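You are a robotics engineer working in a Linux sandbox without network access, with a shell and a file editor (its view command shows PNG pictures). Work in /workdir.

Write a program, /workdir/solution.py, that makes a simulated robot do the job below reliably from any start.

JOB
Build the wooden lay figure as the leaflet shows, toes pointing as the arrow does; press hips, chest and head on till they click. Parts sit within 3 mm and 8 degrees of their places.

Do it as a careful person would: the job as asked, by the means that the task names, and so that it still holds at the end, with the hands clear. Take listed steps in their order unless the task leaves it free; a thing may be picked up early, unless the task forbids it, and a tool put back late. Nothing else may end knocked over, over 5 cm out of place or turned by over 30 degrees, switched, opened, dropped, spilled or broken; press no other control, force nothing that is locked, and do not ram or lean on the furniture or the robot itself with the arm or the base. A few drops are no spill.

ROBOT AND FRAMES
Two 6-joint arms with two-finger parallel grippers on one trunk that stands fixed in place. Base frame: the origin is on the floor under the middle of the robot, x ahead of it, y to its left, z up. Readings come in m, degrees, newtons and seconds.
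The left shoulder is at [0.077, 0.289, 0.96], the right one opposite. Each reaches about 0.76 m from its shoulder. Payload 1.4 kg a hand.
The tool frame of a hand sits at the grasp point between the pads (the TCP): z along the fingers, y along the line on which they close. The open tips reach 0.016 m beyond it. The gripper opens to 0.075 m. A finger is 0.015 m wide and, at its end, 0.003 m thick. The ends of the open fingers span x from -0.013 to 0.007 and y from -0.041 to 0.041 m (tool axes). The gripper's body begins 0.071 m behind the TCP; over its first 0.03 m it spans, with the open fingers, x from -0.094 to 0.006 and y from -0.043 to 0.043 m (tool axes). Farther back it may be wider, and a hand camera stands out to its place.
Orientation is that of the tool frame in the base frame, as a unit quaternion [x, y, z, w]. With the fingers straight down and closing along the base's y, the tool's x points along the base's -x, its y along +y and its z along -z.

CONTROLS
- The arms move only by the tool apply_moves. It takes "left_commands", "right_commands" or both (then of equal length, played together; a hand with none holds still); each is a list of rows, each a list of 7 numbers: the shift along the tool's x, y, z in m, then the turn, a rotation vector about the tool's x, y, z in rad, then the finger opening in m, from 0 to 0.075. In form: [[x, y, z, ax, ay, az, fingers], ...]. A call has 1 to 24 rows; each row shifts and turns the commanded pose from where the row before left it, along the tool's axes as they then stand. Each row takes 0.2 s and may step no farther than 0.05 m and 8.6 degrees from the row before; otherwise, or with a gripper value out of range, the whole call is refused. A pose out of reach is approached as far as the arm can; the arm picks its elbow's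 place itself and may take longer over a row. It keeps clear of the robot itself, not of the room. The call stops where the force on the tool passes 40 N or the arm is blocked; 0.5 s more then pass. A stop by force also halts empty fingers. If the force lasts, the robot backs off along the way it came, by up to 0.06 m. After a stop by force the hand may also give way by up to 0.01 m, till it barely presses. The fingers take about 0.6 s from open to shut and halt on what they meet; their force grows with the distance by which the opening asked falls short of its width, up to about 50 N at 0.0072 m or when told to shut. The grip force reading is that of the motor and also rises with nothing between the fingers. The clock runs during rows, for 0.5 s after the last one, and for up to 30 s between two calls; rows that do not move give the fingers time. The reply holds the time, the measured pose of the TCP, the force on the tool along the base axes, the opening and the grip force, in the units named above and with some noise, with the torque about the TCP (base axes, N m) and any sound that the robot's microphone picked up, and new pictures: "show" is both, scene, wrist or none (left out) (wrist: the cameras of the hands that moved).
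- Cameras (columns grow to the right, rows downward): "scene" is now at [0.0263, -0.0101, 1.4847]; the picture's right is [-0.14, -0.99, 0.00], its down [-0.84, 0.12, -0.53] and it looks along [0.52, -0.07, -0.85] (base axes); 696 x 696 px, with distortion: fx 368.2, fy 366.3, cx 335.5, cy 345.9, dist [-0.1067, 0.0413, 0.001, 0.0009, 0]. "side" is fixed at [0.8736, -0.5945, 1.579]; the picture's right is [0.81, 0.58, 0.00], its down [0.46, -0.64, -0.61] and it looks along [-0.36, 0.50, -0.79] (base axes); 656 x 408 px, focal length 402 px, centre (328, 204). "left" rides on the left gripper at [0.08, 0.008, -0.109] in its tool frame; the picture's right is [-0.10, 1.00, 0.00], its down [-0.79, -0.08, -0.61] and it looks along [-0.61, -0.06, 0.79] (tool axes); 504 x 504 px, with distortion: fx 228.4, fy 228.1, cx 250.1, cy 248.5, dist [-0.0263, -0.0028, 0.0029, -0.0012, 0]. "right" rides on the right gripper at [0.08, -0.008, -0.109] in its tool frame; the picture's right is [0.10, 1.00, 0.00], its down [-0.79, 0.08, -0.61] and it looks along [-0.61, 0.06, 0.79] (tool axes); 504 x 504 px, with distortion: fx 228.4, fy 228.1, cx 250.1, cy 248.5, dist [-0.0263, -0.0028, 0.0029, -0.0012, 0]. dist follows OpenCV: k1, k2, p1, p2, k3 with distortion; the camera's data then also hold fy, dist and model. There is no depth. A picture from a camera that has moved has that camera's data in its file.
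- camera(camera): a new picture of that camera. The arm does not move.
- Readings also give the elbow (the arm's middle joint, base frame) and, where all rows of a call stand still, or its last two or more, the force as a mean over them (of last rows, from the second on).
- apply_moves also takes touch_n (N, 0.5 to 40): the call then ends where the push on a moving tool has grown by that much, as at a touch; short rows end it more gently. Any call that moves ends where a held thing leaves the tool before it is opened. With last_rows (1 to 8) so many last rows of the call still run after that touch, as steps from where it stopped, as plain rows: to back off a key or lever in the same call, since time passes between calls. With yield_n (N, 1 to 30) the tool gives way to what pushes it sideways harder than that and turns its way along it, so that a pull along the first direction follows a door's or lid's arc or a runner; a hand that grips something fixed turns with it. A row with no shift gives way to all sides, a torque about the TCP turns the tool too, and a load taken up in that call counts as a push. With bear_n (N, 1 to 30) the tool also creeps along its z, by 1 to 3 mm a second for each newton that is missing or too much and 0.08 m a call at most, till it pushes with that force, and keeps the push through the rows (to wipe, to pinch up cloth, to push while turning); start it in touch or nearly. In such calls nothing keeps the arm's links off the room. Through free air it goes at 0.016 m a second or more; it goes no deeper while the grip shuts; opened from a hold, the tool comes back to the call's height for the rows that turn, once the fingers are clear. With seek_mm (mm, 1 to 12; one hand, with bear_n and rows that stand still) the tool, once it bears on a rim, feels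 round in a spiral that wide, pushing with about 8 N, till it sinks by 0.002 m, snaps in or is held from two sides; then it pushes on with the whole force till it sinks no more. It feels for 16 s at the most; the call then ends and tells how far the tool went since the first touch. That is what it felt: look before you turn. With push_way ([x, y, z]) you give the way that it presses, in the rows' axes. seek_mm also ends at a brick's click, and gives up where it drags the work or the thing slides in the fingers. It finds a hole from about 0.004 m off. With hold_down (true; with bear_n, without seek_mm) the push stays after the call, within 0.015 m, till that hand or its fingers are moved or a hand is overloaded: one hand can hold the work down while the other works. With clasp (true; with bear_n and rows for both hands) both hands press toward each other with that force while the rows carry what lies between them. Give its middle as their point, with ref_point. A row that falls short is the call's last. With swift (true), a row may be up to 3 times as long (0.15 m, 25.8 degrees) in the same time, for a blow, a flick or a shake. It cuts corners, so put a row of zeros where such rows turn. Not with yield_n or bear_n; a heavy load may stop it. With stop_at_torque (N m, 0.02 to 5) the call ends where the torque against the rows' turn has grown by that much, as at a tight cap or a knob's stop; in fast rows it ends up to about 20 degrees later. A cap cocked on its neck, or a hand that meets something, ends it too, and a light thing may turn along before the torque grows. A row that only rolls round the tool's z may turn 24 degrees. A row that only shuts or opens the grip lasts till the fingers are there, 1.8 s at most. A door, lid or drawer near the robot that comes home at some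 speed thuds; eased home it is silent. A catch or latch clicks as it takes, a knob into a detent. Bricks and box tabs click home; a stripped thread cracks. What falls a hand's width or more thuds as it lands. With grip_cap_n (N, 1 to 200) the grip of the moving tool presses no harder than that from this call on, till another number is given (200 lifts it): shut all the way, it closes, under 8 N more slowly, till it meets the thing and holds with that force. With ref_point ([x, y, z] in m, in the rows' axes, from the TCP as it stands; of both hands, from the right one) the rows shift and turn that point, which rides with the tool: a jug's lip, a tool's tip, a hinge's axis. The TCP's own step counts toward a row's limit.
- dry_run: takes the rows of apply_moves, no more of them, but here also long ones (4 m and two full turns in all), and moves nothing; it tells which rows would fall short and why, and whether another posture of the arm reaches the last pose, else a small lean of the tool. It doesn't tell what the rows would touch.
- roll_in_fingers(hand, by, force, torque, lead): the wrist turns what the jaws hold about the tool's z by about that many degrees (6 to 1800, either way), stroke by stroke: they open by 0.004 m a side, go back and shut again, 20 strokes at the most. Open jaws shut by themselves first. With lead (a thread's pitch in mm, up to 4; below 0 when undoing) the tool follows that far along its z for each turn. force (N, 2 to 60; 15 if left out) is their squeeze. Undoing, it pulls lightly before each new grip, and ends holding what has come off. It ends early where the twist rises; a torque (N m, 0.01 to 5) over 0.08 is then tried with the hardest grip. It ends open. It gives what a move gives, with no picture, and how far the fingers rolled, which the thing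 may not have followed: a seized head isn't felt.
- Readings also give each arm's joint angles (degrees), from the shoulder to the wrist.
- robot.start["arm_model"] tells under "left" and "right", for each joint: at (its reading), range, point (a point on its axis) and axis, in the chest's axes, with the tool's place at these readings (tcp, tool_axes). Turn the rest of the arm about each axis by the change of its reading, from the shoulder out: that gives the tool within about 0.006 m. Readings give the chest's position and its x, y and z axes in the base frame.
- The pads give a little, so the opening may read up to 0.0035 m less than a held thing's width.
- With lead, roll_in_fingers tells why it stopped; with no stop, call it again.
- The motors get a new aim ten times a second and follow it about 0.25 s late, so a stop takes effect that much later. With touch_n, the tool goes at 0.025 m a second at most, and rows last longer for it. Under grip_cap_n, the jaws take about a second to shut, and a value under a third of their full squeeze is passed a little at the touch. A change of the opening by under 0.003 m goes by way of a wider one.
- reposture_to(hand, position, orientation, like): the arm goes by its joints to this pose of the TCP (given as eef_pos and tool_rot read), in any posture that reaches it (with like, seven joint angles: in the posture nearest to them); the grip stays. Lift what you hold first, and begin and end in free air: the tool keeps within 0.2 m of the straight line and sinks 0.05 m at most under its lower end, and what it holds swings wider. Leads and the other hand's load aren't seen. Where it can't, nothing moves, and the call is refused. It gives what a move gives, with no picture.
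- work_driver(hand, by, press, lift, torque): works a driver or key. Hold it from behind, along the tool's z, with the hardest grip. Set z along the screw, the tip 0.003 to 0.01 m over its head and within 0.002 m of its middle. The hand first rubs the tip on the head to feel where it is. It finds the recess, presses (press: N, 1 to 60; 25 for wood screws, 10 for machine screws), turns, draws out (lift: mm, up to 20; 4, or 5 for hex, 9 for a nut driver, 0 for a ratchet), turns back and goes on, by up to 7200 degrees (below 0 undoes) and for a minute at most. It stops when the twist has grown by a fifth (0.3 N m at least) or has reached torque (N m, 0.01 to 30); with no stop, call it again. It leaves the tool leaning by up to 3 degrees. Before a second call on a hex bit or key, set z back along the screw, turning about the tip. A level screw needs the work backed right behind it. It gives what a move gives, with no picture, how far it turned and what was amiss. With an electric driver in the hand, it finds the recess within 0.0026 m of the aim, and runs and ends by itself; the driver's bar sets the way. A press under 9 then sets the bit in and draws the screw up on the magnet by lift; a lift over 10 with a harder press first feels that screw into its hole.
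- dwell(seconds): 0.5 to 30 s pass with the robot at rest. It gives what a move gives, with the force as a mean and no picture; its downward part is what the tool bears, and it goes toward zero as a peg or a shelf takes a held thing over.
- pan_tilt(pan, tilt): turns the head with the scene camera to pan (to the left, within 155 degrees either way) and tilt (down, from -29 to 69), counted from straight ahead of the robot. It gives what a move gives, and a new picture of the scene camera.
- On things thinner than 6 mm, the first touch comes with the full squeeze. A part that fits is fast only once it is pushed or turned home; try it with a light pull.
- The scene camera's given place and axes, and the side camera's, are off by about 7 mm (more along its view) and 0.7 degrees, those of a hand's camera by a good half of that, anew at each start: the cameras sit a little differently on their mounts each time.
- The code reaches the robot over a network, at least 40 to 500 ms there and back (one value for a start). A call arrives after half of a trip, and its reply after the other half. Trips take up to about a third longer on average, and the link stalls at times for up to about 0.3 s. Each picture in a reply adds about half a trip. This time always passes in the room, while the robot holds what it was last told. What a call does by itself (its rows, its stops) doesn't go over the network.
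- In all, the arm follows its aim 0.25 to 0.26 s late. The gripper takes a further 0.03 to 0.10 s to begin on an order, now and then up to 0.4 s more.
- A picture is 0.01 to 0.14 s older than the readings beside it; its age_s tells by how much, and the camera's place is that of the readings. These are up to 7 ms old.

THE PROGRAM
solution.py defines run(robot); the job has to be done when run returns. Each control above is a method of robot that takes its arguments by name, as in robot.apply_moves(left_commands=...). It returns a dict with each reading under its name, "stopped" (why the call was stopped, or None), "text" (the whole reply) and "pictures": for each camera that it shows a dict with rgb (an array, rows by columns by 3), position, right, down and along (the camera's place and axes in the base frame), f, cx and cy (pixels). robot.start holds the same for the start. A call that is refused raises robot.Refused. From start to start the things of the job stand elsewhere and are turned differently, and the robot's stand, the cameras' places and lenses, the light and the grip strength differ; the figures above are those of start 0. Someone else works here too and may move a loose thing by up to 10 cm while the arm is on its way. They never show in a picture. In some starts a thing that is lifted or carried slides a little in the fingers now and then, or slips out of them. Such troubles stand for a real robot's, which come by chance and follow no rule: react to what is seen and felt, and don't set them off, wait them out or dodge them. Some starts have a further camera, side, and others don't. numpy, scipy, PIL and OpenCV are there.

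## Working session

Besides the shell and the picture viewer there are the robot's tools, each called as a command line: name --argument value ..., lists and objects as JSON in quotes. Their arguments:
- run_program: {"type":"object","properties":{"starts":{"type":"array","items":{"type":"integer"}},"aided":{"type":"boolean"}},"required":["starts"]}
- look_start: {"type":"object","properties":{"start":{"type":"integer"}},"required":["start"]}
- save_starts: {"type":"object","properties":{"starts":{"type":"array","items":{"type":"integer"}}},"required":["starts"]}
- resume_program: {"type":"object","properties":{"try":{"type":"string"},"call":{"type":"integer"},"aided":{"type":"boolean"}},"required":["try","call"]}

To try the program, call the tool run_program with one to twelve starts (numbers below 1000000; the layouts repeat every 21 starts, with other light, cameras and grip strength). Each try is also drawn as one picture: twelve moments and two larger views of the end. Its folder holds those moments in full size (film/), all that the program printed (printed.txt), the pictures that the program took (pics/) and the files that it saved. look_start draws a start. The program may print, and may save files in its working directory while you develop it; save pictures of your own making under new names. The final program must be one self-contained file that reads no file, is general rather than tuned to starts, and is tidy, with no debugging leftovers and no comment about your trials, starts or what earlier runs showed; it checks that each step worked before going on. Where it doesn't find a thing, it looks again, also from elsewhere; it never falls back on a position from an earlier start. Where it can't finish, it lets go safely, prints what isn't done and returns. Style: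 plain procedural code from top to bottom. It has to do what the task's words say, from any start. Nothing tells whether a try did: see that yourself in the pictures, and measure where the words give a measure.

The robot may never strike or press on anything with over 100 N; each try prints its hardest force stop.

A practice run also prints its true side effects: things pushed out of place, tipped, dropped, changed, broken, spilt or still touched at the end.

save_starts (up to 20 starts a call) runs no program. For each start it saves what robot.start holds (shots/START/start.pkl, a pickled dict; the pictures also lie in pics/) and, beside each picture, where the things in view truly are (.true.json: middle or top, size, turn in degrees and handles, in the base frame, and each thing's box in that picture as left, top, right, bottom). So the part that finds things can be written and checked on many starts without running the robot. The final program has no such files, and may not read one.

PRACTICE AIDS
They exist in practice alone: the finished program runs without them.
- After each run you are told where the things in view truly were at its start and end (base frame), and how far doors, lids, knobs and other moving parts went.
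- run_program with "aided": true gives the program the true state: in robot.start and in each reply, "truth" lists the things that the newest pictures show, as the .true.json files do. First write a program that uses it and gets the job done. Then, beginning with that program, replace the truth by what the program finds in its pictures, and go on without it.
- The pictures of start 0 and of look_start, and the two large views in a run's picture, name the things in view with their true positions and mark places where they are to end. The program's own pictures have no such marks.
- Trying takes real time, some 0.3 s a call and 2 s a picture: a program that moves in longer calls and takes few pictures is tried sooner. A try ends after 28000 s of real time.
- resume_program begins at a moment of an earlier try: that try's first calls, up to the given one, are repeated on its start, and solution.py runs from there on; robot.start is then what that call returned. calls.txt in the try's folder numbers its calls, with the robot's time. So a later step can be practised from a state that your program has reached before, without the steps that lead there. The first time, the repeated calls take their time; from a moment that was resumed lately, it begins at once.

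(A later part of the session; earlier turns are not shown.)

```bash
cd /workdir; cat src/40_filter.py src/50_measure.py
```

```text
# ---------------------------------------------------------------------------------------------------- the estimate
# The state holds each arm's joint offsets, joint plays and tool error, each camera's mount, and a small step
# for each thing, counted in the axes of what carries it: the room, a hand or another thing.

OFFSETS, PLAYS, TOOLS = {'left': 0, 'right': 24}, {'left': 6, 'right': 30}, {'left': 12, 'right': 36}
MOUNTS = {'left': 18, 'right': 42, 'scene': 48}
PLAY = np.array([.15, .15, .15, .25, .25, .25]) * DEG


def six(at):
    return slice(at, at + 6)


def spread(mm, degrees):
    return np.r_[np.ones(3) * mm * MM, np.ones(3) * degrees * DEG]


ARM_DOUBT = np.r_[np.array([1.2, 1.2, 1.2, 2.5, 2.5, 3]) * DEG, PLAY, spread(3, .3), spread(3.5, .5)]
ROBOT_DOUBT = np.r_[ARM_DOUBT, ARM_DOUBT, spread(7, .7)]


def start_estimate():
    world.x, world.P = np.zeros(len(ROBOT_DOUBT)), np.diag(ROBOT_DOUBT ** 2)
    world.things, world.mat = [new_thing(kind) for kind in KIT], new_thing('mat')
    world.stand = world.things[0]


def new_thing(kind):
    world.x, world.P = np.pad(world.x, (0, 6)), np.pad(world.P, (0, 6))
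    return Record(kind=kind, shape=SHAPES.get(kind), at=len(world.x) - 6, parent=None, T=np.eye(4), state='lost',
                  doubted=False, failures=[], removals=0, step=None)


def true_joints(hand, joints=None):
    return (joints or world.joints)[hand] + world.x[six(OFFSETS[hand])] + world.x[six(PLAYS[hand])]


def tool_error(hand):
    return nudged(np.eye(4), world.x[six(TOOLS[hand])])


def true_frames(hand, q):
    F = frames(hand, q)
    F[..., -1, :, :] = F[..., -1, :, :] @ tool_error(hand)
    return F


def solve(hand, T):
    """True joint angles that bring the true tool to these poses."""
    return joints_for(hand, T @ inverse(tool_error(hand)))


def pose(body, joints=None):
    """Pose of the room (None), a hand (its name), a thing or a seat."""
    if body is None:
        return np.eye(4)
    if isinstance(body, str):
        return true_frames(body, true_joints(body, joints))[-1]
    return pose(body.parent, joints) @ nudged(body.T, world.x[six(body.at)])


def carried(J, at, axes, origin):
    """Adds to a Jacobian the six states that shift and turn a body along given axes."""
    J[:, six(at)] = np.block([[axes, np.cross(origin, axes.T).T], [np.zeros((3, 3)), axes]])
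    return J


def jacobian(body, joints):
    """How the body's twist depends on the state."""
    if body is None or isinstance(body, str):
        J = np.zeros((6, len(world.x)))
        if body:
            F = frames(body, true_joints(body, joints))
            J[:, six(OFFSETS[body])] = J[:, six(PLAYS[body])] = joint_twists(F)
            carried(J, TOOLS[body], F[-1, :3, :3], F[-1, :3, 3])
        return J
    return carried(jacobian(body.parent, joints), body.at, pose(body.parent, joints)[:3, :3], pose(body, joints)[:3, 3])


def anchor(thing, state, parent, T, sigma, pivot=None):
    """Starts a thing's estimate afresh at the pose T."""
    thing.state, thing.parent, thing.T = state, parent, inverse(pose(parent)) @ T
    s = six(thing.at)
    world.x[s] = world.P[s] = world.P[:, s] = 0
    loosen(thing, sigma, pivot)


def loosen(thing, sigma, pivot=None):
    """The thing may have shifted, and turned about a pivot, in the frame of what carries it."""
    A = np.eye(6)
    if pivot is not None:
        A[:3, 3:] = np.cross(pivot - thing.T[:3, 3], np.eye(3)).T
    world.P[six(thing.at), six(thing.at)] += A * sigma ** 2 @ A.T


def age_play(hand, travel):
    """What is known of an arm's play fades as its joints travel."""
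    keep = np.exp(-norm(travel) / (25 * DEG)) * (.7 + .3 * np.exp(-abs(travel) / DEG))
    s = six(PLAYS[hand])
    world.x[s] *= keep
    world.P[s] *= keep[:, None]
    world.P[:, s] *= keep
    world.P[s, s] += np.diag((1 - keep ** 2) * PLAY ** 2)


def present():
    """The things whose places are known."""
    return [t for t in world.things if (world.stand if t.state == 'mounted' else t).state != 'lost']


def lost():
    return [t for t in world.things if t.state == 'lost']


def held(hand):
    return next((t for t in world.things if t.state == 'held' and t.parent == hand), None)


def present_spheres(ignore=()):
    return np.vstack([NOTHING] + [moved(pose(t), t.shape.spheres) for t in present() if not any(t is i for i in ignore)])


def place_camera(view):
    """Sets the view's camera pose, its Jacobian and the pieces that may hide things, from the state."""
    hand = view.camera if view.camera in HANDS else None
    carrier = pose(hand, view.joints)
    view.T = carrier @ nudged(world.mount[hand] if hand else view.given, world.x[six(MOUNTS[view.camera])])
    view.J = carried(jacobian(hand, view.joints), MOUNTS[view.camera], carrier[:3, :3], view.T[:3, 3])
    view.screens = [(np.eye(4), BEAM)] + [(pose(world.mat), LEAFLET)] * (world.mat.state != 'lost')
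    for h in HANDS:
        F = true_frames(h, true_joints(h, view.joints))
        view.screens += [(F[-1], piece) for piece in hand_pieces(h, view.opening[h], h != hand)]
        view.screens += [(F[i], piece) for i, piece in ARM_PIECES if h != hand]


def fuse(views, sense, rounds):
    """Iterated Kalman update. sense(view, round) yields, piece by piece, what carries the piece, its points,
    the picture directions in which they were measured, the offsets found, their weights and the piece's common error."""
    start, identity = world.x.copy(), np.eye(len(world.x))
    for k in range(rounds):
        H, g = np.zeros_like(world.P), np.zeros_like(world.x)
        for view in views:
            place_camera(view)
            for relative, points, normals, offsets, weights, common in sense(view, k):
                A = np.c_[pixel_rates(view, points, normals), offsets]
                B = np.c_[normals, np.ones(len(points))] * common
                AB = (A.T * weights) @ B
                M = (A.T * weights) @ A - AB @ np.linalg.solve((B.T * weights) @ B + np.eye(3), AB.T)
                H += relative.T @ M[:6, :6] @ relative
                g += relative.T @ M[:6, 6]
        gain = np.linalg.solve(identity + world.P @ H, world.P)
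        world.x = start + gain @ (g + H @ (world.x - start))
    world.P = (gain + gain.T) / 2
    for view in views:
        place_camera(view)


# ---------------------------------------------------------------------------------------------------- pictures

LEAFLET = slab((0, 72, 260, -20, 412), (285, 170, 182, -20, 412))
FINGERTIP = np.array([(5.6, 0, 16), (5.6, 3, 16), (-5.3, 0, 16), (6, 0, 4), (6, 4.9, 4), (-9.3, 0, 12), (-16.5, 0, 4)]) * MM
FINGER_SIDE = np.r_[FINGER[0][0], FINGER[1][0]]
EDGE_COLOURS = np.array([[1, 1, 0], [0, -2, .3], [-1, 1, 0]])
EDGE_SHRINK = .4


def camera_pose(picture):
    T = shift(picture['position'])
    T[:3, :3] = Rotation.from_matrix(np.array([picture['right'], picture['down'], picture['along']]).T).as_matrix()
    return T


def new_view(camera, picture):
    view = Record(camera=camera, rgb=np.ascontiguousarray(picture['rgb'], np.uint8), given=camera_pose(picture),
                  focal=np.array([picture['f'], picture.get('fy', picture['f'])]),
                  centre=np.array([picture['cx'], picture['cy']]), warp=np.array(picture.get('dist', np.zeros(5)), float),
                  joints=dict(world.joints), opening=dict(world.opening))
    place_camera(view)
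    return view


def project(view, points):
    local = (points - view.T[:3, 3]) @ view.T[:3, :3]
    x, y = (local[:, :2] / np.maximum(local[:, 2:], 1e-3)).T
    k1, k2, p1, p2 = view.warp[:4]
    r2 = np.minimum(x * x + y * y, 3)
    g = 1 + k1 * r2 + k2 * r2 * r2
    bent = np.stack([x * g + 2 * p1 * x * y + p2 * (r2 + 2 * x * x), y * g + p1 * (r2 + 2 * y * y) + 2 * p2 * x * y], 1)
    return bent * view.focal + view.centre, local[:, 2]


def to_level(view, pixels, z):
    """Where the rays of these pixels meet a level plane, at 2 m at the farthest."""
    K = np.array([[view.focal[0], 0, view.centre[0]], [0, view.focal[1], view.centre[1]], [0, 0, 1]])
    flat = cv2.undistortPoints(np.array(pixels, float).reshape(-1, 1, 2), K, view.warp)[:, 0]
    rays = unit(np.c_[flat, np.ones(len(flat))]) @ view.T[:3, :3].T
    drop = view.T[Z, 3] - z
    return view.T[:3, 3] + rays * (drop / np.maximum(-rays[:, Z], drop / 2))[:, None]


def pixel_rates(view, points, normals):
    """Pixels that each point travels along its normal for a twist of its body against the camera."""
    local = (points - view.T[:3, 3]) @ view.T[:3, :3]
    n = normals * view.focal / local[:, 2:]
    rate = np.c_[n, -(n * local[:, :2]).sum(1) / local[:, 2]] @ view.T[:3, :3].T
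    return np.c_[rate, np.cross(points, rate)]


def sample(image, pixels):
    flat = pixels.reshape(-1, 2).astype(np.float32)
    rows = np.pad(flat, ((0, 1024 - len(flat) % 1024), (0, 0))).reshape(-1, 1024, 2)
    values = cv2.remap(image, rows, None, cv2.INTER_LINEAR, borderMode=cv2.BORDER_REPLICATE)
    return values.reshape(-1, *image.shape[2:])[:len(flat)].reshape(pixels.shape[:-1] + image.shape[2:]).astype(np.float32)


def in_picture(view, pixels, border=4):
    return ((pixels > border) & (pixels < np.array(view.rgb.shape[1::-1]) - 1 - border)).all(-1)


def screened(eye, points, screens, margin):
    """Which points lie behind one of the convex pieces, seen from the eye."""
    out = np.zeros(len(points), bool)
    rays = (points - eye).T.astype(np.float32)
    for T, (_, planes) in screens:
        normals = planes[:, :3] @ T[:3, :3].T
        start = (normals @ (eye - T[:3, 3]) + planes[:, 3] - margin).astype(np.float32)
        rate = normals.astype(np.float32) @ rays
        facing = start > 0
        if facing.any():
            enter = (start[facing, None] / np.maximum(-rate[facing], 1e-9)).max(0)
            out |= (enter < 1) & (start[~facing, None] + np.minimum(enter, 1) * rate[~facing] <= 0).all(0)
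    return out


def visible(view, points, margin=1.5 * MM):
    pixels, depth = project(view, points)
    ok = in_picture(view, pixels) & (depth > .02)
    ok[ok] = ~screened(view.T[:3, 3], points[ok], view.screens, margin)
    return ok


def mat_colours(view):
    points = apply(pose(world.mat), grid(np.arange(-.24, .05, .008), np.arange(-.38, .38, .008), [0]))
    return sample(view.rgb, project(view, points[visible(view, points, .01)])[0]) + 3


def balance(views):
    """Takes each camera's colour cast from the grey mat."""
    for camera in {v.camera for v in views}:
        colours = np.vstack([mat_colours(v) for v in views if v.camera == camera])
        if len(colours) > 100:
            world.tint[camera] = np.median(colours[:, 1:2] / colours, axis=0)


def tones(view, blur=.7):
    """Logarithms of the red, green and blue of a picture, without its colour cast."""
    return np.log(cv2.GaussianBlur((view.rgb + np.float32(3)) * world.tint[view.camera].astype(np.float32), (0, 0), blur))


def classify(view):
    """Gives the view maps of how much each pixel looks like each of the materials."""
    r, g, b = cv2.split(tones(view))
    red, green, blue = cv2.split(cv2.GaussianBlur(view.rgb + np.float32(3), (0, 0), .7))
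    overexposed = np.clip((np.minimum(g - b, np.log(green / blue)) - .07) / .12, 0, 1) * np.clip((red - 222) / 15, 0, 1)
    wood = np.maximum(np.clip((r - b - .14) / .22, 0, 1) * np.clip((r - g) / .06, 0, 1), overexposed)
    dark = np.clip((r - 2 * g + b + .1) / .11, 0, 1)
    grey = np.median(np.r_[np.log(mat_colours(view)[:, 1]), g[::50, ::50].ravel()])
    black = np.clip((np.float32(grey) - g - .15) / .35, 0, 1)
    maps = [wood * (1 - dark / 2), wood * (1 + dark) / 2, 1 - wood, black, np.clip((r - g + .14) / .09, 0, 1)]
    view.material = (255 * np.array(maps + [np.maximum(wood * dark, black)])).astype(np.uint8)
    return view


def outline(view, points):
    """Evenly spaced points on the outline of a convex piece, or None if it is not in the picture."""
    pixels, depth = project(view, points)
    if depth.min() < .015 or not in_picture(view, pixels).any():
        return None
    a = cv2.convexHull(pixels.astype(np.float32), returnPoints=False)[:, 0]
    b = np.roll(a, -1)
    sides = pixels[b] - pixels[a]
    lengths = norm(sides) + 1e-9
    normals = sides[:, ::-1] * [1, -1] / lengths[:, None]
    ends = np.cumsum(lengths)
    count = int(np.clip(ends[-1] / 2.5, 10, 70))
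    along = (np.arange(count) + .5) * ends[-1] / count
    k = np.searchsorted(ends, along)
    part = (ends[k] - along) / lengths[k]
    part = (part / depth[a[k]] / (part / depth[a[k]] + (1 - part) / depth[b[k]]))[:, None]
    rim = points[a[k]] * part + points[b[k]] * (1 - part)
    return Record(points=rim, pixels=project(view, rim)[0], normals=normals[k], hull=pixels[a],
                  lines=np.c_[normals, -(normals * pixels[a]).sum(1)])


def beyond(piece, pixels):
    """How many pixels outside an outline these pixels lie."""
    return (pixels @ piece.lines[:, :2].T + piece.lines[:, 2]).max(1)


def find_edges(view, pixels, normals, reach, material):
    """Offsets along the normals at which the material ends, and which of them are plain to see."""
    t = np.arange(-2 * int(reach + 3.5), 2 * int(reach + 3.5) + 1) / 2
    spots = pixels[:, None] + normals[:, None] * t[:, None]
    colour = sample(view.rgb, spots) * world.tint[view.camera] @ EDGE_COLOURS
    made = sample(view.material[material], spots) / 255
    inside, outside = (made[:, :-12] + made[:, 2:-10]) / 2, (made[:, 10:-2] + made[:, 12:]) / 2
    contrast = (colour[:, 1:-11] + colour[:, 3:-9] - colour[:, 9:-3] - colour[:, 11:-1]) / 2
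    slope = np.maximum(((colour[:, 5:-7] - colour[:, 7:-5]) * contrast).sum(2), 0)
    score = slope ** .35 * inside * np.maximum(inside - outside + .08, 0) * (1 - .4 * (t[6:-6] / (reach + 1)) ** 2)
    row, k = np.arange(len(pixels)), score.argmax(1)
    near = k[:, None] + np.arange(2, 11)
    step = colour[row[:, None], near - 1] - colour[row[:, None], near + 1]
    weight = np.maximum((step * contrast[row, k][:, None]).sum(2), 0) ** 2
    stark = norm(contrast[row, k]) > .4 * np.maximum(norm(colour[row, k + 2]), norm(colour[row, k + 10]))
    plain = (inside[row, k] > .5) & ((inside[row, k] - outside[row, k] > .2) | stark) & (norm(contrast[row, k]) > 8)
    return (weight * t[near]).sum(1) / (weight.sum(1) + 1e-6) + EDGE_SHRINK, plain


def find_rod(view, pixels, normals, half_width, reach):
    """Offsets of the straight ridge that a rod makes near these pixels."""
    wing = int(round(2 * half_width + 3))
    n = int(2 * reach)
    t = np.arange(-n - wing, n + wing + 1) / 2
    spots = pixels[:, None, None] + normals[:, None, None] * t[:, None, None] \
        + (normals[:, ::-1] * [1, -1])[:, None, None] * np.arange(-3, 4, 1.5)[:, None]
    across = np.lib.stride_tricks.sliding_window_view(sample(view.rgb, spots).mean(2), 2 * wing + 1, axis=1)
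    left, right = across[..., :1], across[..., -1:]
    core = max(wing - 4, 1)
    score = norm(np.moveaxis(across[..., wing - core:wing + core + 1] - (left + right) / 2, 2, 3)).mean(2) \
        - .6 * norm((left - right)[..., 0])
    row = np.arange(len(pixels))
    ends = grid(np.arange(2 * n + 1), np.arange(2 * n + 1))
    lines = np.round(np.linspace(ends[:, 0], ends[:, 1], len(pixels), axis=1)).astype(int)
    k = lines[(np.clip(score, 0, 40)[row, lines].mean(1) * (1 - .3 * (norm(ends - n) / (n + 1)) ** 2)).argmax()]
    ground = left + (right - left) * np.linspace(0, 1, 2 * wing + 1)
    weight = norm(np.swapaxes((across - ground)[row, k], 1, 2))
    weight = np.minimum(weight, .7 * weight.max(1, keepdims=True)) ** 2
    return (k - n) / 2 + weight @ np.arange(-wing, wing + 1) / 2 / (weight.sum(1) + 1e-6), score[row, k] > 9


def features(view):
    """The outlines and rods that the view should show, each with the points that nothing hides."""
    found = []
    for thing in present():
        T = pose(thing, view.joints)
        for material, points in thing.shape.pieces:
            piece = outline(view, apply(T, points))
            if piece:
                piece.thing, piece.solid = thing, material != BARE
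                piece.material = SOMBRE if material == DARK and thing.state == 'held' and thing.kind != 'stand' else material
                piece.ceiling = T[Z, 3] + thing.shape.height - MM if thing.kind == 'stand' else np.inf
                found.append(piece)
        for a, b, radius in thing.shape.rods:
            ends, depth = project(view, apply(T, np.array([a, b])))
            count = int(min(norm(ends[1] - ends[0]) / 8, 20))
            if count > 1 and depth.min() > .02:
                points = apply(T, np.linspace(a, b, 2 * count + 1)[1::2])
                pixels = project(view, points)[0]
                found.append(Record(thing=thing, material=None, solid=False, points=points, pixels=pixels,
                                    normals=unit(np.gradient(pixels, axis=0))[:, ::-1] * [1, -1],
                                    half_width=radius * view.focal[0] / depth.mean()))
    if not found:
        return []
    points, pixels = np.vstack([f.points for f in found]), np.vstack([f.pixels for f in found])
    owner = np.repeat(np.arange(len(found)), [len(f.points) for f in found])
    clear, faint = visible(view, points), np.zeros(len(points), bool)
    for i, piece in enumerate(found):
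        if piece.solid:
            near = clear & (owner != i) & ((pixels > piece.hull.min(0) - 3) & (pixels < piece.hull.max(0) + 3)).all(1)
            near[near] = beyond(piece, pixels[near]) < 2.5
            clear[near], faint[near] = points[near, Z] > piece.ceiling, True
        elif piece.material is None:
            near = clear & (owner != i) & np.array([f.material is None for f in found])[owner]
            across = ((pixels[near, None] - piece.pixels) * piece.normals).sum(2)
            clear[near] = ~((abs(across) < 2 * piece.half_width + 3) & (norm(pixels[near, None] - piece.pixels) < 12)).any(1)
    for i, f in enumerate(found):
        f.points, f.pixels, f.normals, f.faint = (a[clear[owner == i]] for a in (f.points, f.pixels, f.normals, faint[owner == i]))
    return [f for f in found if len(f.points) > 2]


def fingertips(view):
    """The outlines of the camera's own fingertips if they are empty, and of the other hand's if they hold something."""
    found = []
    for hand in [h for h in HANDS if view.camera in HANDS and (h == view.camera) != bool(held(h))]:
        thing, tool = held(hand), pose(hand, view.joints)
        corners, root = (FINGER_SIDE, -.02) if thing else (FINGERTIP, .005)
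        tips = [outline(view, apply(tool, (corners + [0, view.opening[hand] / 2, 0]) * [1, s, 1])) for s in (-1, 1)]
        load = thing and outline(view, apply(pose(thing, view.joints), thing.shape.points))
        for tip, twin in zip(tips, tips[::-1]) if all(tips) else ():
            keep = (apply(inverse(tool), tip.points)[:, Z] > root) & (beyond(twin, tip.pixels) > 0)
            keep &= (beyond(load, tip.pixels) > 2.5) & visible(view, tip.points, -.003) if load else True
            found.append(Record(thing=hand, material=BLACK, points=tip.points[keep], pixels=tip.pixels[keep],
                                normals=tip.normals[keep]))
    return [f for f in found if len(f.points) > 2]


def mat_edges(view):
    """The back and side edges of the mat as the view should show them."""
    found = []
    for axis, s in (X, 1), (Y, 1), (Y, -1):
        T = pose(world.mat) @ turn(Z, heading(s * np.eye(2)[axis])) @ shift(MAT_SIZE[axis] / 2, 0, 0)
        side_shows = apply(inverse(T), view.T[:3, 3])[X] > 0
        points = apply(T, grid([0], np.linspace(-.48, .48, 40) * MAT_SIZE[1 - axis], [side_shows * (TABLE_TOP - MAT_TOP)]))
        points = points[visible(view, points, .01)]
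        if len(points) > 4:
            pixels = project(view, points)[0]
            normals = unit(project(view, points + T[:3, Y] * MM)[0] - pixels)[:, ::-1] * [1, -1]
            normals *= np.sign(((project(view, points + T[:3, X] * MM)[0] - pixels) * normals).sum(1, keepdims=True))
            found.append(Record(thing=world.mat, material=GREY, points=points, pixels=pixels, normals=normals))
    return found


def fit_outlines(views, sources=(features, fingertips), rounds=5):
    """Updates the estimate from the views, and notes in each how much of every thing it showed and how well it fitted."""
    def sense(view, k):
        view.shown, view.fitted = np.zeros((2, len(world.x)))
        for f in [f for source in sources for f in source(view)]:
            relative = jacobian(f.thing, view.joints) - view.J
            rates = pixel_rates(view, f.points, f.normals) @ relative
            doubt = np.sqrt(((rates @ world.P) * rates).sum(1).mean())
            reach = max(2., min(2.5 * doubt, max(14, .4 * np.ptp(f.pixels, axis=0).max())) * .6 ** k)
            if f.material is None:
                if reach > 4:
                    continue
                offsets, plain = find_rod(view, f.pixels, f.normals, f.half_width, reach)
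            else:
                offsets, plain = find_edges(view, f.pixels, f.normals, reach, f.material)
            if f.material in (LIGHT, DARK, SOMBRE):
                view.shown[f.thing.at] += (plain | ~f.faint).sum()
                view.fitted[f.thing.at] += (plain & (abs(offsets) < 1.2)).sum()
            if plain.sum() > max(2, .25 * len(plain)):
                weights = plain / (1 + (3 * offsets / reach) ** 2) / (.2 * reach) ** 2 / np.sqrt(max(1, plain.sum() / 6))
                yield relative, f.points, f.normals, offsets, weights, np.array([.2, .2, .3 * (f.material is not None)])
    fuse(views, sense, rounds)


def support(thing, views):
    """How many outline points of the thing the views showed, and the share of them that fitted."""
    shown = sum(v.shown[thing.at] for v in views)
    return shown, sum(v.fitted[thing.at] for v in views) / max(shown, 1)
```

```bash
cd /workdir; cat src/55_mat.py src/57_recognise.py src/60_space.py
```

```text
# ---------------------------------------------------------------------------------------------------- the mat

def top_view(views, images, frame, xs, ys):
    """The mean of the images, laid out on a level grid; NaN where no view shows it."""
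    points = apply(frame, grid(xs, ys, [0]))
    total, count = np.zeros((2, len(points)))
    for view, image in zip(views, images):
        shown = visible(view, points, .006)
        total += shown * sample(image, project(view, points)[0])
        count += shown
    return (total / np.where(count, count, np.nan)).reshape(len(xs), len(ys))


def find_mat(views, guess, yaws, span, cell):
    """Finds the grey mat by its edges against the greener table. Returns its pose and how plain the edges were."""
    greens = [np.subtract(*cv2.split(tones(v))[1::-1]) for v in views]
    (a, b), n, best = np.round(MAT_SIZE / 2 / cell).astype(int), int(span / cell), (-np.inf, guess)
    xs, ys = np.arange(-a - n - 2, a + n + 3) * cell, np.arange(-b - n - 2, b + n + 3) * cell
    for yaw in yaws:
        frame = guess @ turn(Z, yaw)
        green = top_view(views, greens, frame, xs, ys)
        along_x, along_y = (np.nan_to_num(np.clip(np.roll(green, -1, k) + np.roll(green, -2, k) - np.roll(green, 1, k)
                                                  - np.roll(green, 2, k), -.25, .25)) for k in (X, Y))
        ends, sides = cv2.blur(along_x, (2 * b + 1, 1)), cv2.blur(along_y, (1, 2 * a + 1))
        score = np.roll(sides, -b, Y) - np.roll(sides, b, Y) + np.roll(ends, -a, X)
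        score = score[a + 2:-a - 2, b + 2:-b - 2]
        i, j = np.unravel_index(score.argmax(), score.shape)
        best = max(best, (score.max(), frame @ shift((i - n) * cell, (j - n) * cell, 0)), key=lambda b: b[0])
    return best[::-1]


def on_mat(points, margin=0.):
    return (abs(apply(inverse(pose(world.mat)), points)[..., :2]) < MAT_SIZE / 2 + margin).all(-1)


def level(points):
    return np.where(on_mat(points), MAT_TOP, TABLE_TOP)


# ---------------------------------------------------------------------------------------------------- finding parts

SCAN_LINES, AROUND = (np.arange(10) + .5) / 10, turn(Z, (np.arange(20) + .5) * np.pi / 10)[:, :2, X]
NEARBY = grid(np.arange(-4, 5), np.arange(-4, 5), [0]) * 3 * MM
CROSS = cv2.getStructuringElement(cv2.MORPH_CROSS, (3, 3))
WORST_MISFIT = .7
SIGNS = {LIGHT: np.array([1, 0]), DARK: np.array([0, 1]), BARE: np.array([0, -1])}


def upright(T):
    return T[Z, Z] > .99


def sharpness(view, place):
    """Pixels per metre."""
    return view.focal[0] / project(view, place[None])[1][0]


def turned_alike(shape, A, B):
    """Whether two poses of a shape differ by less than 40 degrees, its symmetries aside."""
    return np.einsum('ij,nij->n', A[:3, :3], (B @ alike(shape))[:, :3, :3]).max() > 1 + 2 * np.cos(40 * DEG)


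def laid_down(shape, T):
    """These orientations, with the shape resting on z = 0 and its middle over the origin."""
    offset = -apply(T, shape.middle)
    offset[..., Z] = -apply(T, shape.points)[..., Z].min(-1, initial=0)
    return shift(offset) @ T


def resting_poses(shape, count):
    """The ways in which a shape can rest: upright in steps of 15 or 30 degrees, and lying in so many directions if count > 1."""
    standing = turn(Z, np.arange(0, 360 // shape.ways, 15 if count > 12 else 30) * DEG if shape.ways else np.zeros(1))
    yaws = turn(Z, np.arange(count) * 2 * np.pi / count)
    return laid_down(shape, np.concatenate([standing] + [yaws @ turn(axis, angle * DEG) for axis, angle in shape.leans if count > 1]))


def evidence(view):
    """For each pixel, from -1 to 1, how much it speaks for light and for dark wood that no known thing explains."""
    signs = cv2.dilate(np.dstack(view.material[:2]), CROSS) / np.float32(127.5) - 1
    size = int(view.focal[0] * .06 / max(view.T[Z, 3] - MAT_TOP, .15))
    floor = cv2.morphologyEx(np.uint8((view.material[BARE] < 150) | (view.material[BLACK] > 200)),
                             cv2.MORPH_OPEN, np.ones((size, size)))
    floor = cv2.dilate(floor, np.ones((7, 7)))
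    rows, columns = np.nonzero(floor)
    if len(rows):
        floor[rows, columns] = ~on_mat(to_level(view, np.c_[columns, rows], MAT_TOP), .003)
    for thing in present():
        for _, points in thing.shape.pieces:
            piece = outline(view, apply(pose(thing, view.joints), points))
            if piece:
                hull = np.int32(np.round(piece.hull))
                cv2.polylines(cv2.fillConvexPoly(floor, hull, 1), [hull], True, 1, 3)
    signs[floor > 0] = np.minimum(signs[floor > 0], 0)
    return signs


def carve(views, signs):
    """Places on the table where all views that can tell show wood."""
    xs, ys = np.arange(-.3, .33, .002), np.arange(-.49, .55, .002)
    points = apply(pose(world.mat), grid(xs, ys, [.003]))
    wood, bare = np.zeros((2, len(points)), np.float32)
    for view, sign in zip(views, signs):
        value = sample(cv2.GaussianBlur(sign.max(2), (0, 0), 1), project(view, points)[0])
        shown = cv2.resize(np.uint8(visible(view, points.reshape(len(xs), len(ys), 3)[::4, ::4].reshape(-1, 3), .006))
                           .reshape(-(-len(xs) // 4), -1), (len(ys), len(xs)), interpolation=cv2.INTER_NEAREST).ravel()
        wood += shown * (value > .15)
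        bare += shown * (value < -.4)
    solid = (wood >= min(2, len(views))) & (wood > 3 * bare)
    _, _, stats, centres = cv2.connectedComponentsWithStats(np.uint8(solid).reshape(len(xs), len(ys)))
    places = [apply(pose(world.mat), np.array([xs[0] + i * .002, ys[0] + j * .002, 0]))
              for (j, i), area in zip(centres[1:], stats[1:, cv2.CC_STAT_AREA]) if area >= 6]
    return [np.r_[place[:2], level(place)] for place in places]


def cover(view, sums, shape, poses, offsets):
    """The evidence inside the shape's outline for each pose and offset, in square metres."""
    centre = poses[:, :3, 3].mean(0)
    pixels, depth = project(view, centre + np.r_[np.zeros((1, 3)), offsets])
    main, total = SIGNS[shape.pieces[0][0]], 0
    for points, sign in [(shape.points, main)] + [(p, .7 * (SIGNS[m] - main)) for m, p in shape.pieces[1:]]:
        flat = project(view, apply(poses, points[::2 * (len(points) // 200) + 1]).reshape(-1, 3))[0].reshape(len(poses), -1, 2)
        height = np.ptp(flat[..., 1], axis=1)[:, None]
        rows = flat[..., 1].min(1)[:, None] + height * SCAN_LINES
        limits = ((flat @ AROUND.T).max(1)[:, None] - rows[..., None] * AROUND[:, 1]) / AROUND[:, 0]
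        left, right = limits[..., AROUND[:, 0] < 0].max(2), limits[..., AROUND[:, 0] > 0].min(2)
        before, through = (sample(sums, np.float32(np.stack([x - .5, rows], -1))[:, None] + np.float32(pixels[1:] - pixels[0])[:, None])
                           for x in (left, right))
        total = total + (through - before).mean(2) @ sign * height
    return total * (depth[0] / view.focal[0]) ** 2


def guesses(sights, place, kinds):
    """The kinds and resting poses near a place that explain most wood; no two of them are alike."""
    options, chosen = [], []
    for kind in kinds:
        poses = shift(place) @ resting_poses(SHAPES[kind], 24)
        scores = np.mean([cover(*sight, SHAPES[kind], poses, NEARBY) for sight in sights[:3]], axis=0)
        options += [(score.max() * (1 + .3 * upright(T)), kind, shift(NEARBY[score.argmax()]) @ T) for T, score in zip(poses, scores)]
    for score, kind, T in sorted(options, key=lambda option: -option[0]):
        if score > 0 and len(chosen) < 12 and not any(k == kind and turned_alike(SHAPES[k], T, S) for k, S in chosen):
            chosen.append((kind, T))
    return chosen


def sights_of(place, views, sums):
    """The sharpest views that show a place, each with its sums of evidence along the rows."""
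    probes = place + grid([-.008, .008], [-.008, .008], [.005, .035])
    sights = [(v, s) for v, s in zip(views, sums) if visible(v, probes).all()]
    sights.sort(key=lambda sight: -sharpness(sight[0], place))
    return [sight for sight in sights[:4] if sharpness(sight[0], place) > .5 * sharpness(sights[0][0], place)]


def rest_doubt(shape, T, mm, degrees):
    lying = not upright(T)
    return spread([mm, mm, .3 + lying], [.2 + 6 * lying, .2 + 6 * lying, degrees * (lying or shape.ways > 0)])


def set_loose(thing, T, mm, degrees):
    """Anchors a thing as resting on the table, its place known to so many millimetres and degrees."""
    anchor(thing, 'loose', None, T, rest_doubt(thing.shape, T, mm, degrees), apply(T, thing.shape.middle))


def surface_misfit(view, shape, T, slip):
    """How badly the shades of wood, and the dark mouth of a bore, agree with a shape at this pose."""
    centres = project(view, apply(T, np.array([points.mean(0) for _, points in shape.pieces])))[0] + slip
    light, dark = (sample(view.material[m], centres[:, None] + AROUND).mean(1) + 1 for m in (LIGHT, DARK))
    wrong = np.mean([np.clip((light[i] / dark[i]) ** (1 if m == DARK else -1) - 1, 0, 1) for i, (m, _) in enumerate(shape.pieces)
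                     if m != BARE])
    facing = unit(view.T[:3, 3] - T[:3, 3]) @ T[:3, Z]
    if not shape.bored or abs(facing) < .35:
        return .15 * wrong + .05
    spots = [np.c_[AROUND * radius, np.full(len(AROUND), shape.height * (facing > 0))] for radius in (MM, 4 * MM)]
    hole, rim = (np.log(sample(view.rgb, project(view, apply(T, s))[0] + slip)[:, 0] + 3) for s in spots)
    return .15 * wrong + .15 * np.clip(1 - (np.median(rim) - hole.min()) / .4, 0, 1)


def polish(views, shape, T):
    """Fits a resting shape to views that may each be a little off. Returns how badly it fits, and its pose."""
    middle = apply(T, shape.middle)
    scales = np.array([sharpness(view, middle) for view in views])
    sigma = np.r_[rest_doubt(shape, T, 5, 15), np.repeat(1.2 + scales * MM, 2)] + 1e-6
    x, start = np.zeros(len(sigma)), shift(middle)
    for reach in np.array([5, 3.5, 2.5, 2]) * MM:
        now, rows = nudged(start, x[:6]) @ inverse(start) @ T, []
        for i, view in enumerate(views):
            pieces = [(m, outline(view, apply(now, points))) for m, points in shape.pieces]
            for material, piece in [(m, piece) for m, piece in pieces if piece]:
                keep = in_picture(view, piece.pixels)
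                for other in [p for m, p in pieces if p and p is not piece and BARE not in (m, material)]:
                    keep &= beyond(other, piece.pixels) > 1
                normals, A = piece.normals[keep], np.zeros((keep.sum(), len(x)))
                offsets, plain = find_edges(view, piece.pixels[keep] + x[6 + 2 * i:8 + 2 * i], normals, max(2, reach * scales[i]), material)
                A[:, :6], A[:, 6 + 2 * i:8 + 2 * i] = pixel_rates(view, piece.points[keep], normals), normals
                A[:, 3:6] -= np.cross(middle, A[:, :3])
                rows.append(np.c_[A, offsets, plain, np.full(len(A), max(2, reach * scales[i]))])
        A, (offsets, plain, reaches) = np.vstack(rows)[:, :-3], np.vstack(rows)[:, -3:].T
        weighted = A.T * plain / (1 + (3 * offsets / reaches) ** 2) / (.4 * reaches) ** 2
        step = np.linalg.solve(weighted @ A + np.diag(sigma ** -2), weighted @ offsets - x / sigma ** 2)
        x += step
    T = nudged(start, x[:6]) @ inverse(start) @ T
    edges = np.where(plain, np.minimum(np.square((offsets - A @ step) / 1.5), 1), 1).mean()
    surface = np.mean([surface_misfit(view, shape, T, slip) for view, slip in zip(views, x[6:].reshape(-1, 2))])
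    return edges + surface + .02 * np.square(x / sigma)[2:].mean() + .05 * (not upright(T)), T


def recognise(views, things):
    """Finds lost things in the views, the best fitting first, and marks those that leave doubt.
    Returns the places with wood that nothing explains."""
    signs = [evidence(v) for v in views]
    sums = [np.cumsum(s, axis=1) for s in signs]
    options, places = [], carve(views, signs)
    for place in places:
        sights = sights_of(place, views, sums)
        for kind, T in guesses(sights, place, sorted({t.kind for t in things})) if sights else ():
            misfit, T = polish([view for view, _ in sights], SHAPES[kind], T)
            options.append(Record(misfit=misfit, T=T, kind=kind, place=place, well_seen=sharpness(sights[0][0], place) > 600))
    options.sort(key=lambda option: option.misfit)
    for option in options:
        thing = next((t for t in things if t.kind == option.kind and t.state == 'lost'), None)
        if thing and option.misfit < WORST_MISFIT and any(place is option.place for place in places) \
                and sphere_gap(moved(option.T, thing.shape.spheres), present_spheres()) > -.005:
            rival = min([1] + [o.misfit for o in options if o.place is option.place
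                               and not (o.kind == option.kind and turned_alike(thing.shape, option.T, o.T))])
            if thing is world.stand and any(t.state == 'mounted' for t in world.things):
                option.T[:3, :3] = pose(thing)[:3, :3]
            set_loose(thing, option.T, 2.5, 7)
            thing.doubted = not (option.well_seen and upright(option.T) and option.misfit + .08 < rival
                                 and option.misfit < .25 + .2 * (thing is world.stand) and thing.kind != 'hand')
            trace('  found', thing.kind, option.T[:3, 3] * 100, np.array([option.T[Z, Z], option.misfit, rival]), thing.doubted)
            places = [place for place in places if place is not option.place]
    return [place for place in places if sphere_gap(np.r_[place, 0][None], present_spheres()) > .012]


# ---------------------------------------------------------------------------------------------------- free space

PEGS = np.array([(x, y, 3, 3) for x, y in [(-95, 340), (-175, 340), (-95, 210), (-175, 210), (-167, -332)]
                 + [(-67, -140 - 50 * i) for i in range(6)]]) * MM
LEAFLET_RIM = np.vstack([chain(LEAFLET[0][a], LEAFLET[0][b], .006, .012) for a, b in ((0, 4), (4, 5), (5, 1))])
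BEAM, POST = slab((740, -200, 165, -415, 415), (905, -200, 165, -415, 415)), slab((900, -60, 60, -60, 60), (1550, -60, 60, -60, 60))
BEAM_RIM = chain((.157, -.22, .897), (.157, .22, .897), .011, .015)
ARM_GAP, TRAVEL_GAP, LEAST_GAP = .025, .02, .003
HOME = {h: joints_for(h, shift(SHOULDER[h]) @ turn(Z, SIDE[h] * 35 * DEG) @ shift(.25, 0, .14) @ aimed(0, 45 * DEG)) for h in HANDS}


def room_spheres(ignore=()):
    return np.vstack([present_spheres(ignore), BEAM_RIM, moved(pose(world.mat), np.r_[PEGS, LEAFLET_RIM])])


def arm_at(hand, q, opening):
    """An arm at one or more postures, as spheres that include the gap that the other arm has to keep."""
    return arm_spheres(hand, true_frames(hand, q), opening).reshape(-1, 4) + [0, 0, 0, ARM_GAP]


def strain(hand, q):
    """A cost that grows near the joints' limits and is infinite beyond them."""
    q = q - world.x[six(OFFSETS[hand])]
    spare = np.nan_to_num(np.minimum(q - LOWEST, HIGHEST - q), nan=-1)
    cost = np.exp(-spare / (np.array([8, 8, 14, 6, 10, 10]) * DEG)).sum(-1) * 2 + .25 * (q[..., 4] ** 2 + .3 * q[..., 5] ** 2)
    return np.where((spare > 0).all(-1), cost, np.inf)


def outside(piece, points):
    planes = piece[1].astype(np.float32)
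    return (planes[:, :3] @ points.reshape(-1, 3).T.astype(np.float32) + planes[:, 3:]).max(0).reshape(points.shape[:-1])


def table_gap(points):
    """How far points lie from the leaflet and the robot's beam, and above the table and any lost thing that may stand on it."""
    unseen = max([0] + [t.shape.spheres[:, Z].max() for t in lost()])
    return np.min([points[..., Z] - level(points) - unseen, outside(BEAM, points),
                   outside(LEAFLET, apply(inverse(pose(world.mat)), points))], axis=0)


def clearance(hand, q, opening, spheres, load=NOTHING):
    """For each posture, the smallest gap of the arm and its load to the room and to the spheres."""
    if len(q) > 300:
        return np.concatenate([clearance(hand, some, opening, spheres, load) for some in np.array_split(q, 2)])
    F = true_frames(hand, q)
    cargo = moved(F[:, -1], load)
    coarse = np.concatenate([arm_spheres(hand, F, opening)[:, :-8], cargo], 1)
    gap = (norm(coarse[..., :3] - SHOULDER[hand]) - coarse[..., 3]).min(1) - .08
    for piece, leeway in (POST, 0), (BEAM, .015):
        gap = np.minimum(gap, (outside(piece, coarse[..., :3]) - coarse[..., 3]).min(1) + leeway)
    gap = np.minimum(gap, (table_gap(cargo[..., :3]) - cargo[..., 3]).min(1, initial=.05))
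    for link, pieces in [(6, hand_pieces(hand, opening))] + [(i, [piece]) for i, piece in ARM_PIECES]:
        corners = np.vstack([c for c, _ in pieces])
        allowance = np.where((link == 6) & (corners[:, Z] > 0), 3.5 * MM, -4 * MM) + (link == 1)
        gap = np.minimum(gap, (table_gap(apply(F[:, link], corners)) + allowance).min(1))
        corners = np.r_[corners, load[:, :3]] if link == 6 else corners
        middle, half = (corners.max(0) + corners.min(0)) / 2, np.ptp(corners, axis=0) / 2
        centres = apply(F[:, link], middle)
        squares = np.square(centres).sum(1)[:, None] - 2 * centres @ spheres[:, :3].T + np.square(spheres[:, :3]).sum(1)
        n, m = np.nonzero(squares < np.square(norm(half) + spheres[:, 3] + .03))
        local = np.einsum('ni,nij->nj', spheres[m, :3] - F[n, link, :3, 3], F[n, link, :3, :3])
        near = (abs(local - middle) - half).max(1, initial=-1) < spheres[m, 3] + .04
        n, local, radii = n[near], local[near], spheres[m[near], 3]
        gaps = [(planes[:, :3] @ local.T + planes[:, 3:]).max(0) for _, planes in pieces]
        gaps += [norm(local - s[:3]) - s[3] for s in load if link == 6]
        np.minimum.at(gap, n, np.min(gaps, axis=0) - radii)
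    return gap


def sweep_length(a, b):
    """Roughly how far the farthest part of an arm travels between postures."""
    return norm((a - b) * [.55, .55, .45, .25, .19, .13])


def by_ways(hand, ends, count):
    """Postures that a way between two others may pass through: some regular ones and so many at random."""
    tools = true_frames(hand, ends)[:, -1]
    inward = unit((SHOULDER[hand] - tools[:, :3, 3]) * [1, 1, 0])
    poses = [shift(UP * up + inward * back) @ tools @ shift(0, 0, -out)
             for up, back, out in grid([0, .05, .12, .2], [0, .1], [0, .06])[1:]]
    poses += [shift(SHOULDER[hand]) @ turn(Z, swing * DEG) @ shift(r, 0, z) @ aimed(0, 45 * DEG)[None]
              for swing, r, z in grid(np.arange(-60, 61, 20), [.26, .38], [-.03, .08, .2])]
    steps = (world.random.normal(size=(count, 6)) + np.r_[UP, 0, 0, 0]) * spread(90, 20) * np.linspace(.2, 1, count)[:, None]
    poses += [[nudged(tool, step) for tool in tools] for step in steps]
    vias = np.vstack([solve(hand, np.vstack(poses)), HOME[hand]])
    return vias[np.isfinite(strain(hand, vias))]


def route(hand, goal, opening):
    """Postures by which the arm reaches the goal, as clear of everything as may be."""
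    thing, other = held(hand), OTHER[hand]
    load = moved(inverse(pose(hand)) @ pose(thing), thing.shape.spheres) if thing else NOTHING
    spheres = np.vstack([room_spheres([thing]), arm_at(other, true_joints(other), world.opening[other])])
    ends = np.array([true_joints(hand), goal])
    end_gaps = clearance(hand, ends, opening, spheres, load)
    for gap, growth, count in (TRAVEL_GAP, .2, 0), (.015, .1, 25), (.01, .03, 60), (.006, 0, 90):
        vias = by_ways(hand, ends, count)
        nodes = np.r_[ends, vias[clearance(hand, vias, opening, spheres, load) > gap / 2]]
        off_mat = ~on_mat(true_frames(hand, nodes)[:, -1, :3, 3]) * (.3 if thing else 0)
        lengths = sweep_length(nodes[:, None], nodes) + .05 + off_mat + off_mat[:, None]
        checked = set()
        for _ in range(250):
            total, before = dijkstra(lengths, indices=0, return_predecessors=True)
            if not np.isfinite(total[1]):
                break
            path = [1]
            while path[0]:
                path.insert(0, before[path[0]])
            for a, b in [edge for edge in zip(path, path[1:]) if edge not in checked]:
                q = np.linspace(nodes[a], nodes[b], int(sweep_length(nodes[a], nodes[b]) / .012) + 2)
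                wanted = np.minimum((end_gaps + growth * sweep_length(q[:, None], ends)).min(1) - 2 * MM, gap)
                if (clearance(hand, q, opening, spheres, load) < wanted).any():
                    lengths[a, b] = lengths[b, a] = np.inf
                    break
                checked.add((a, b))
            else:
                return nodes[path[1:]]
    raise NoWay(f'the {hand} arm has no free way')
```

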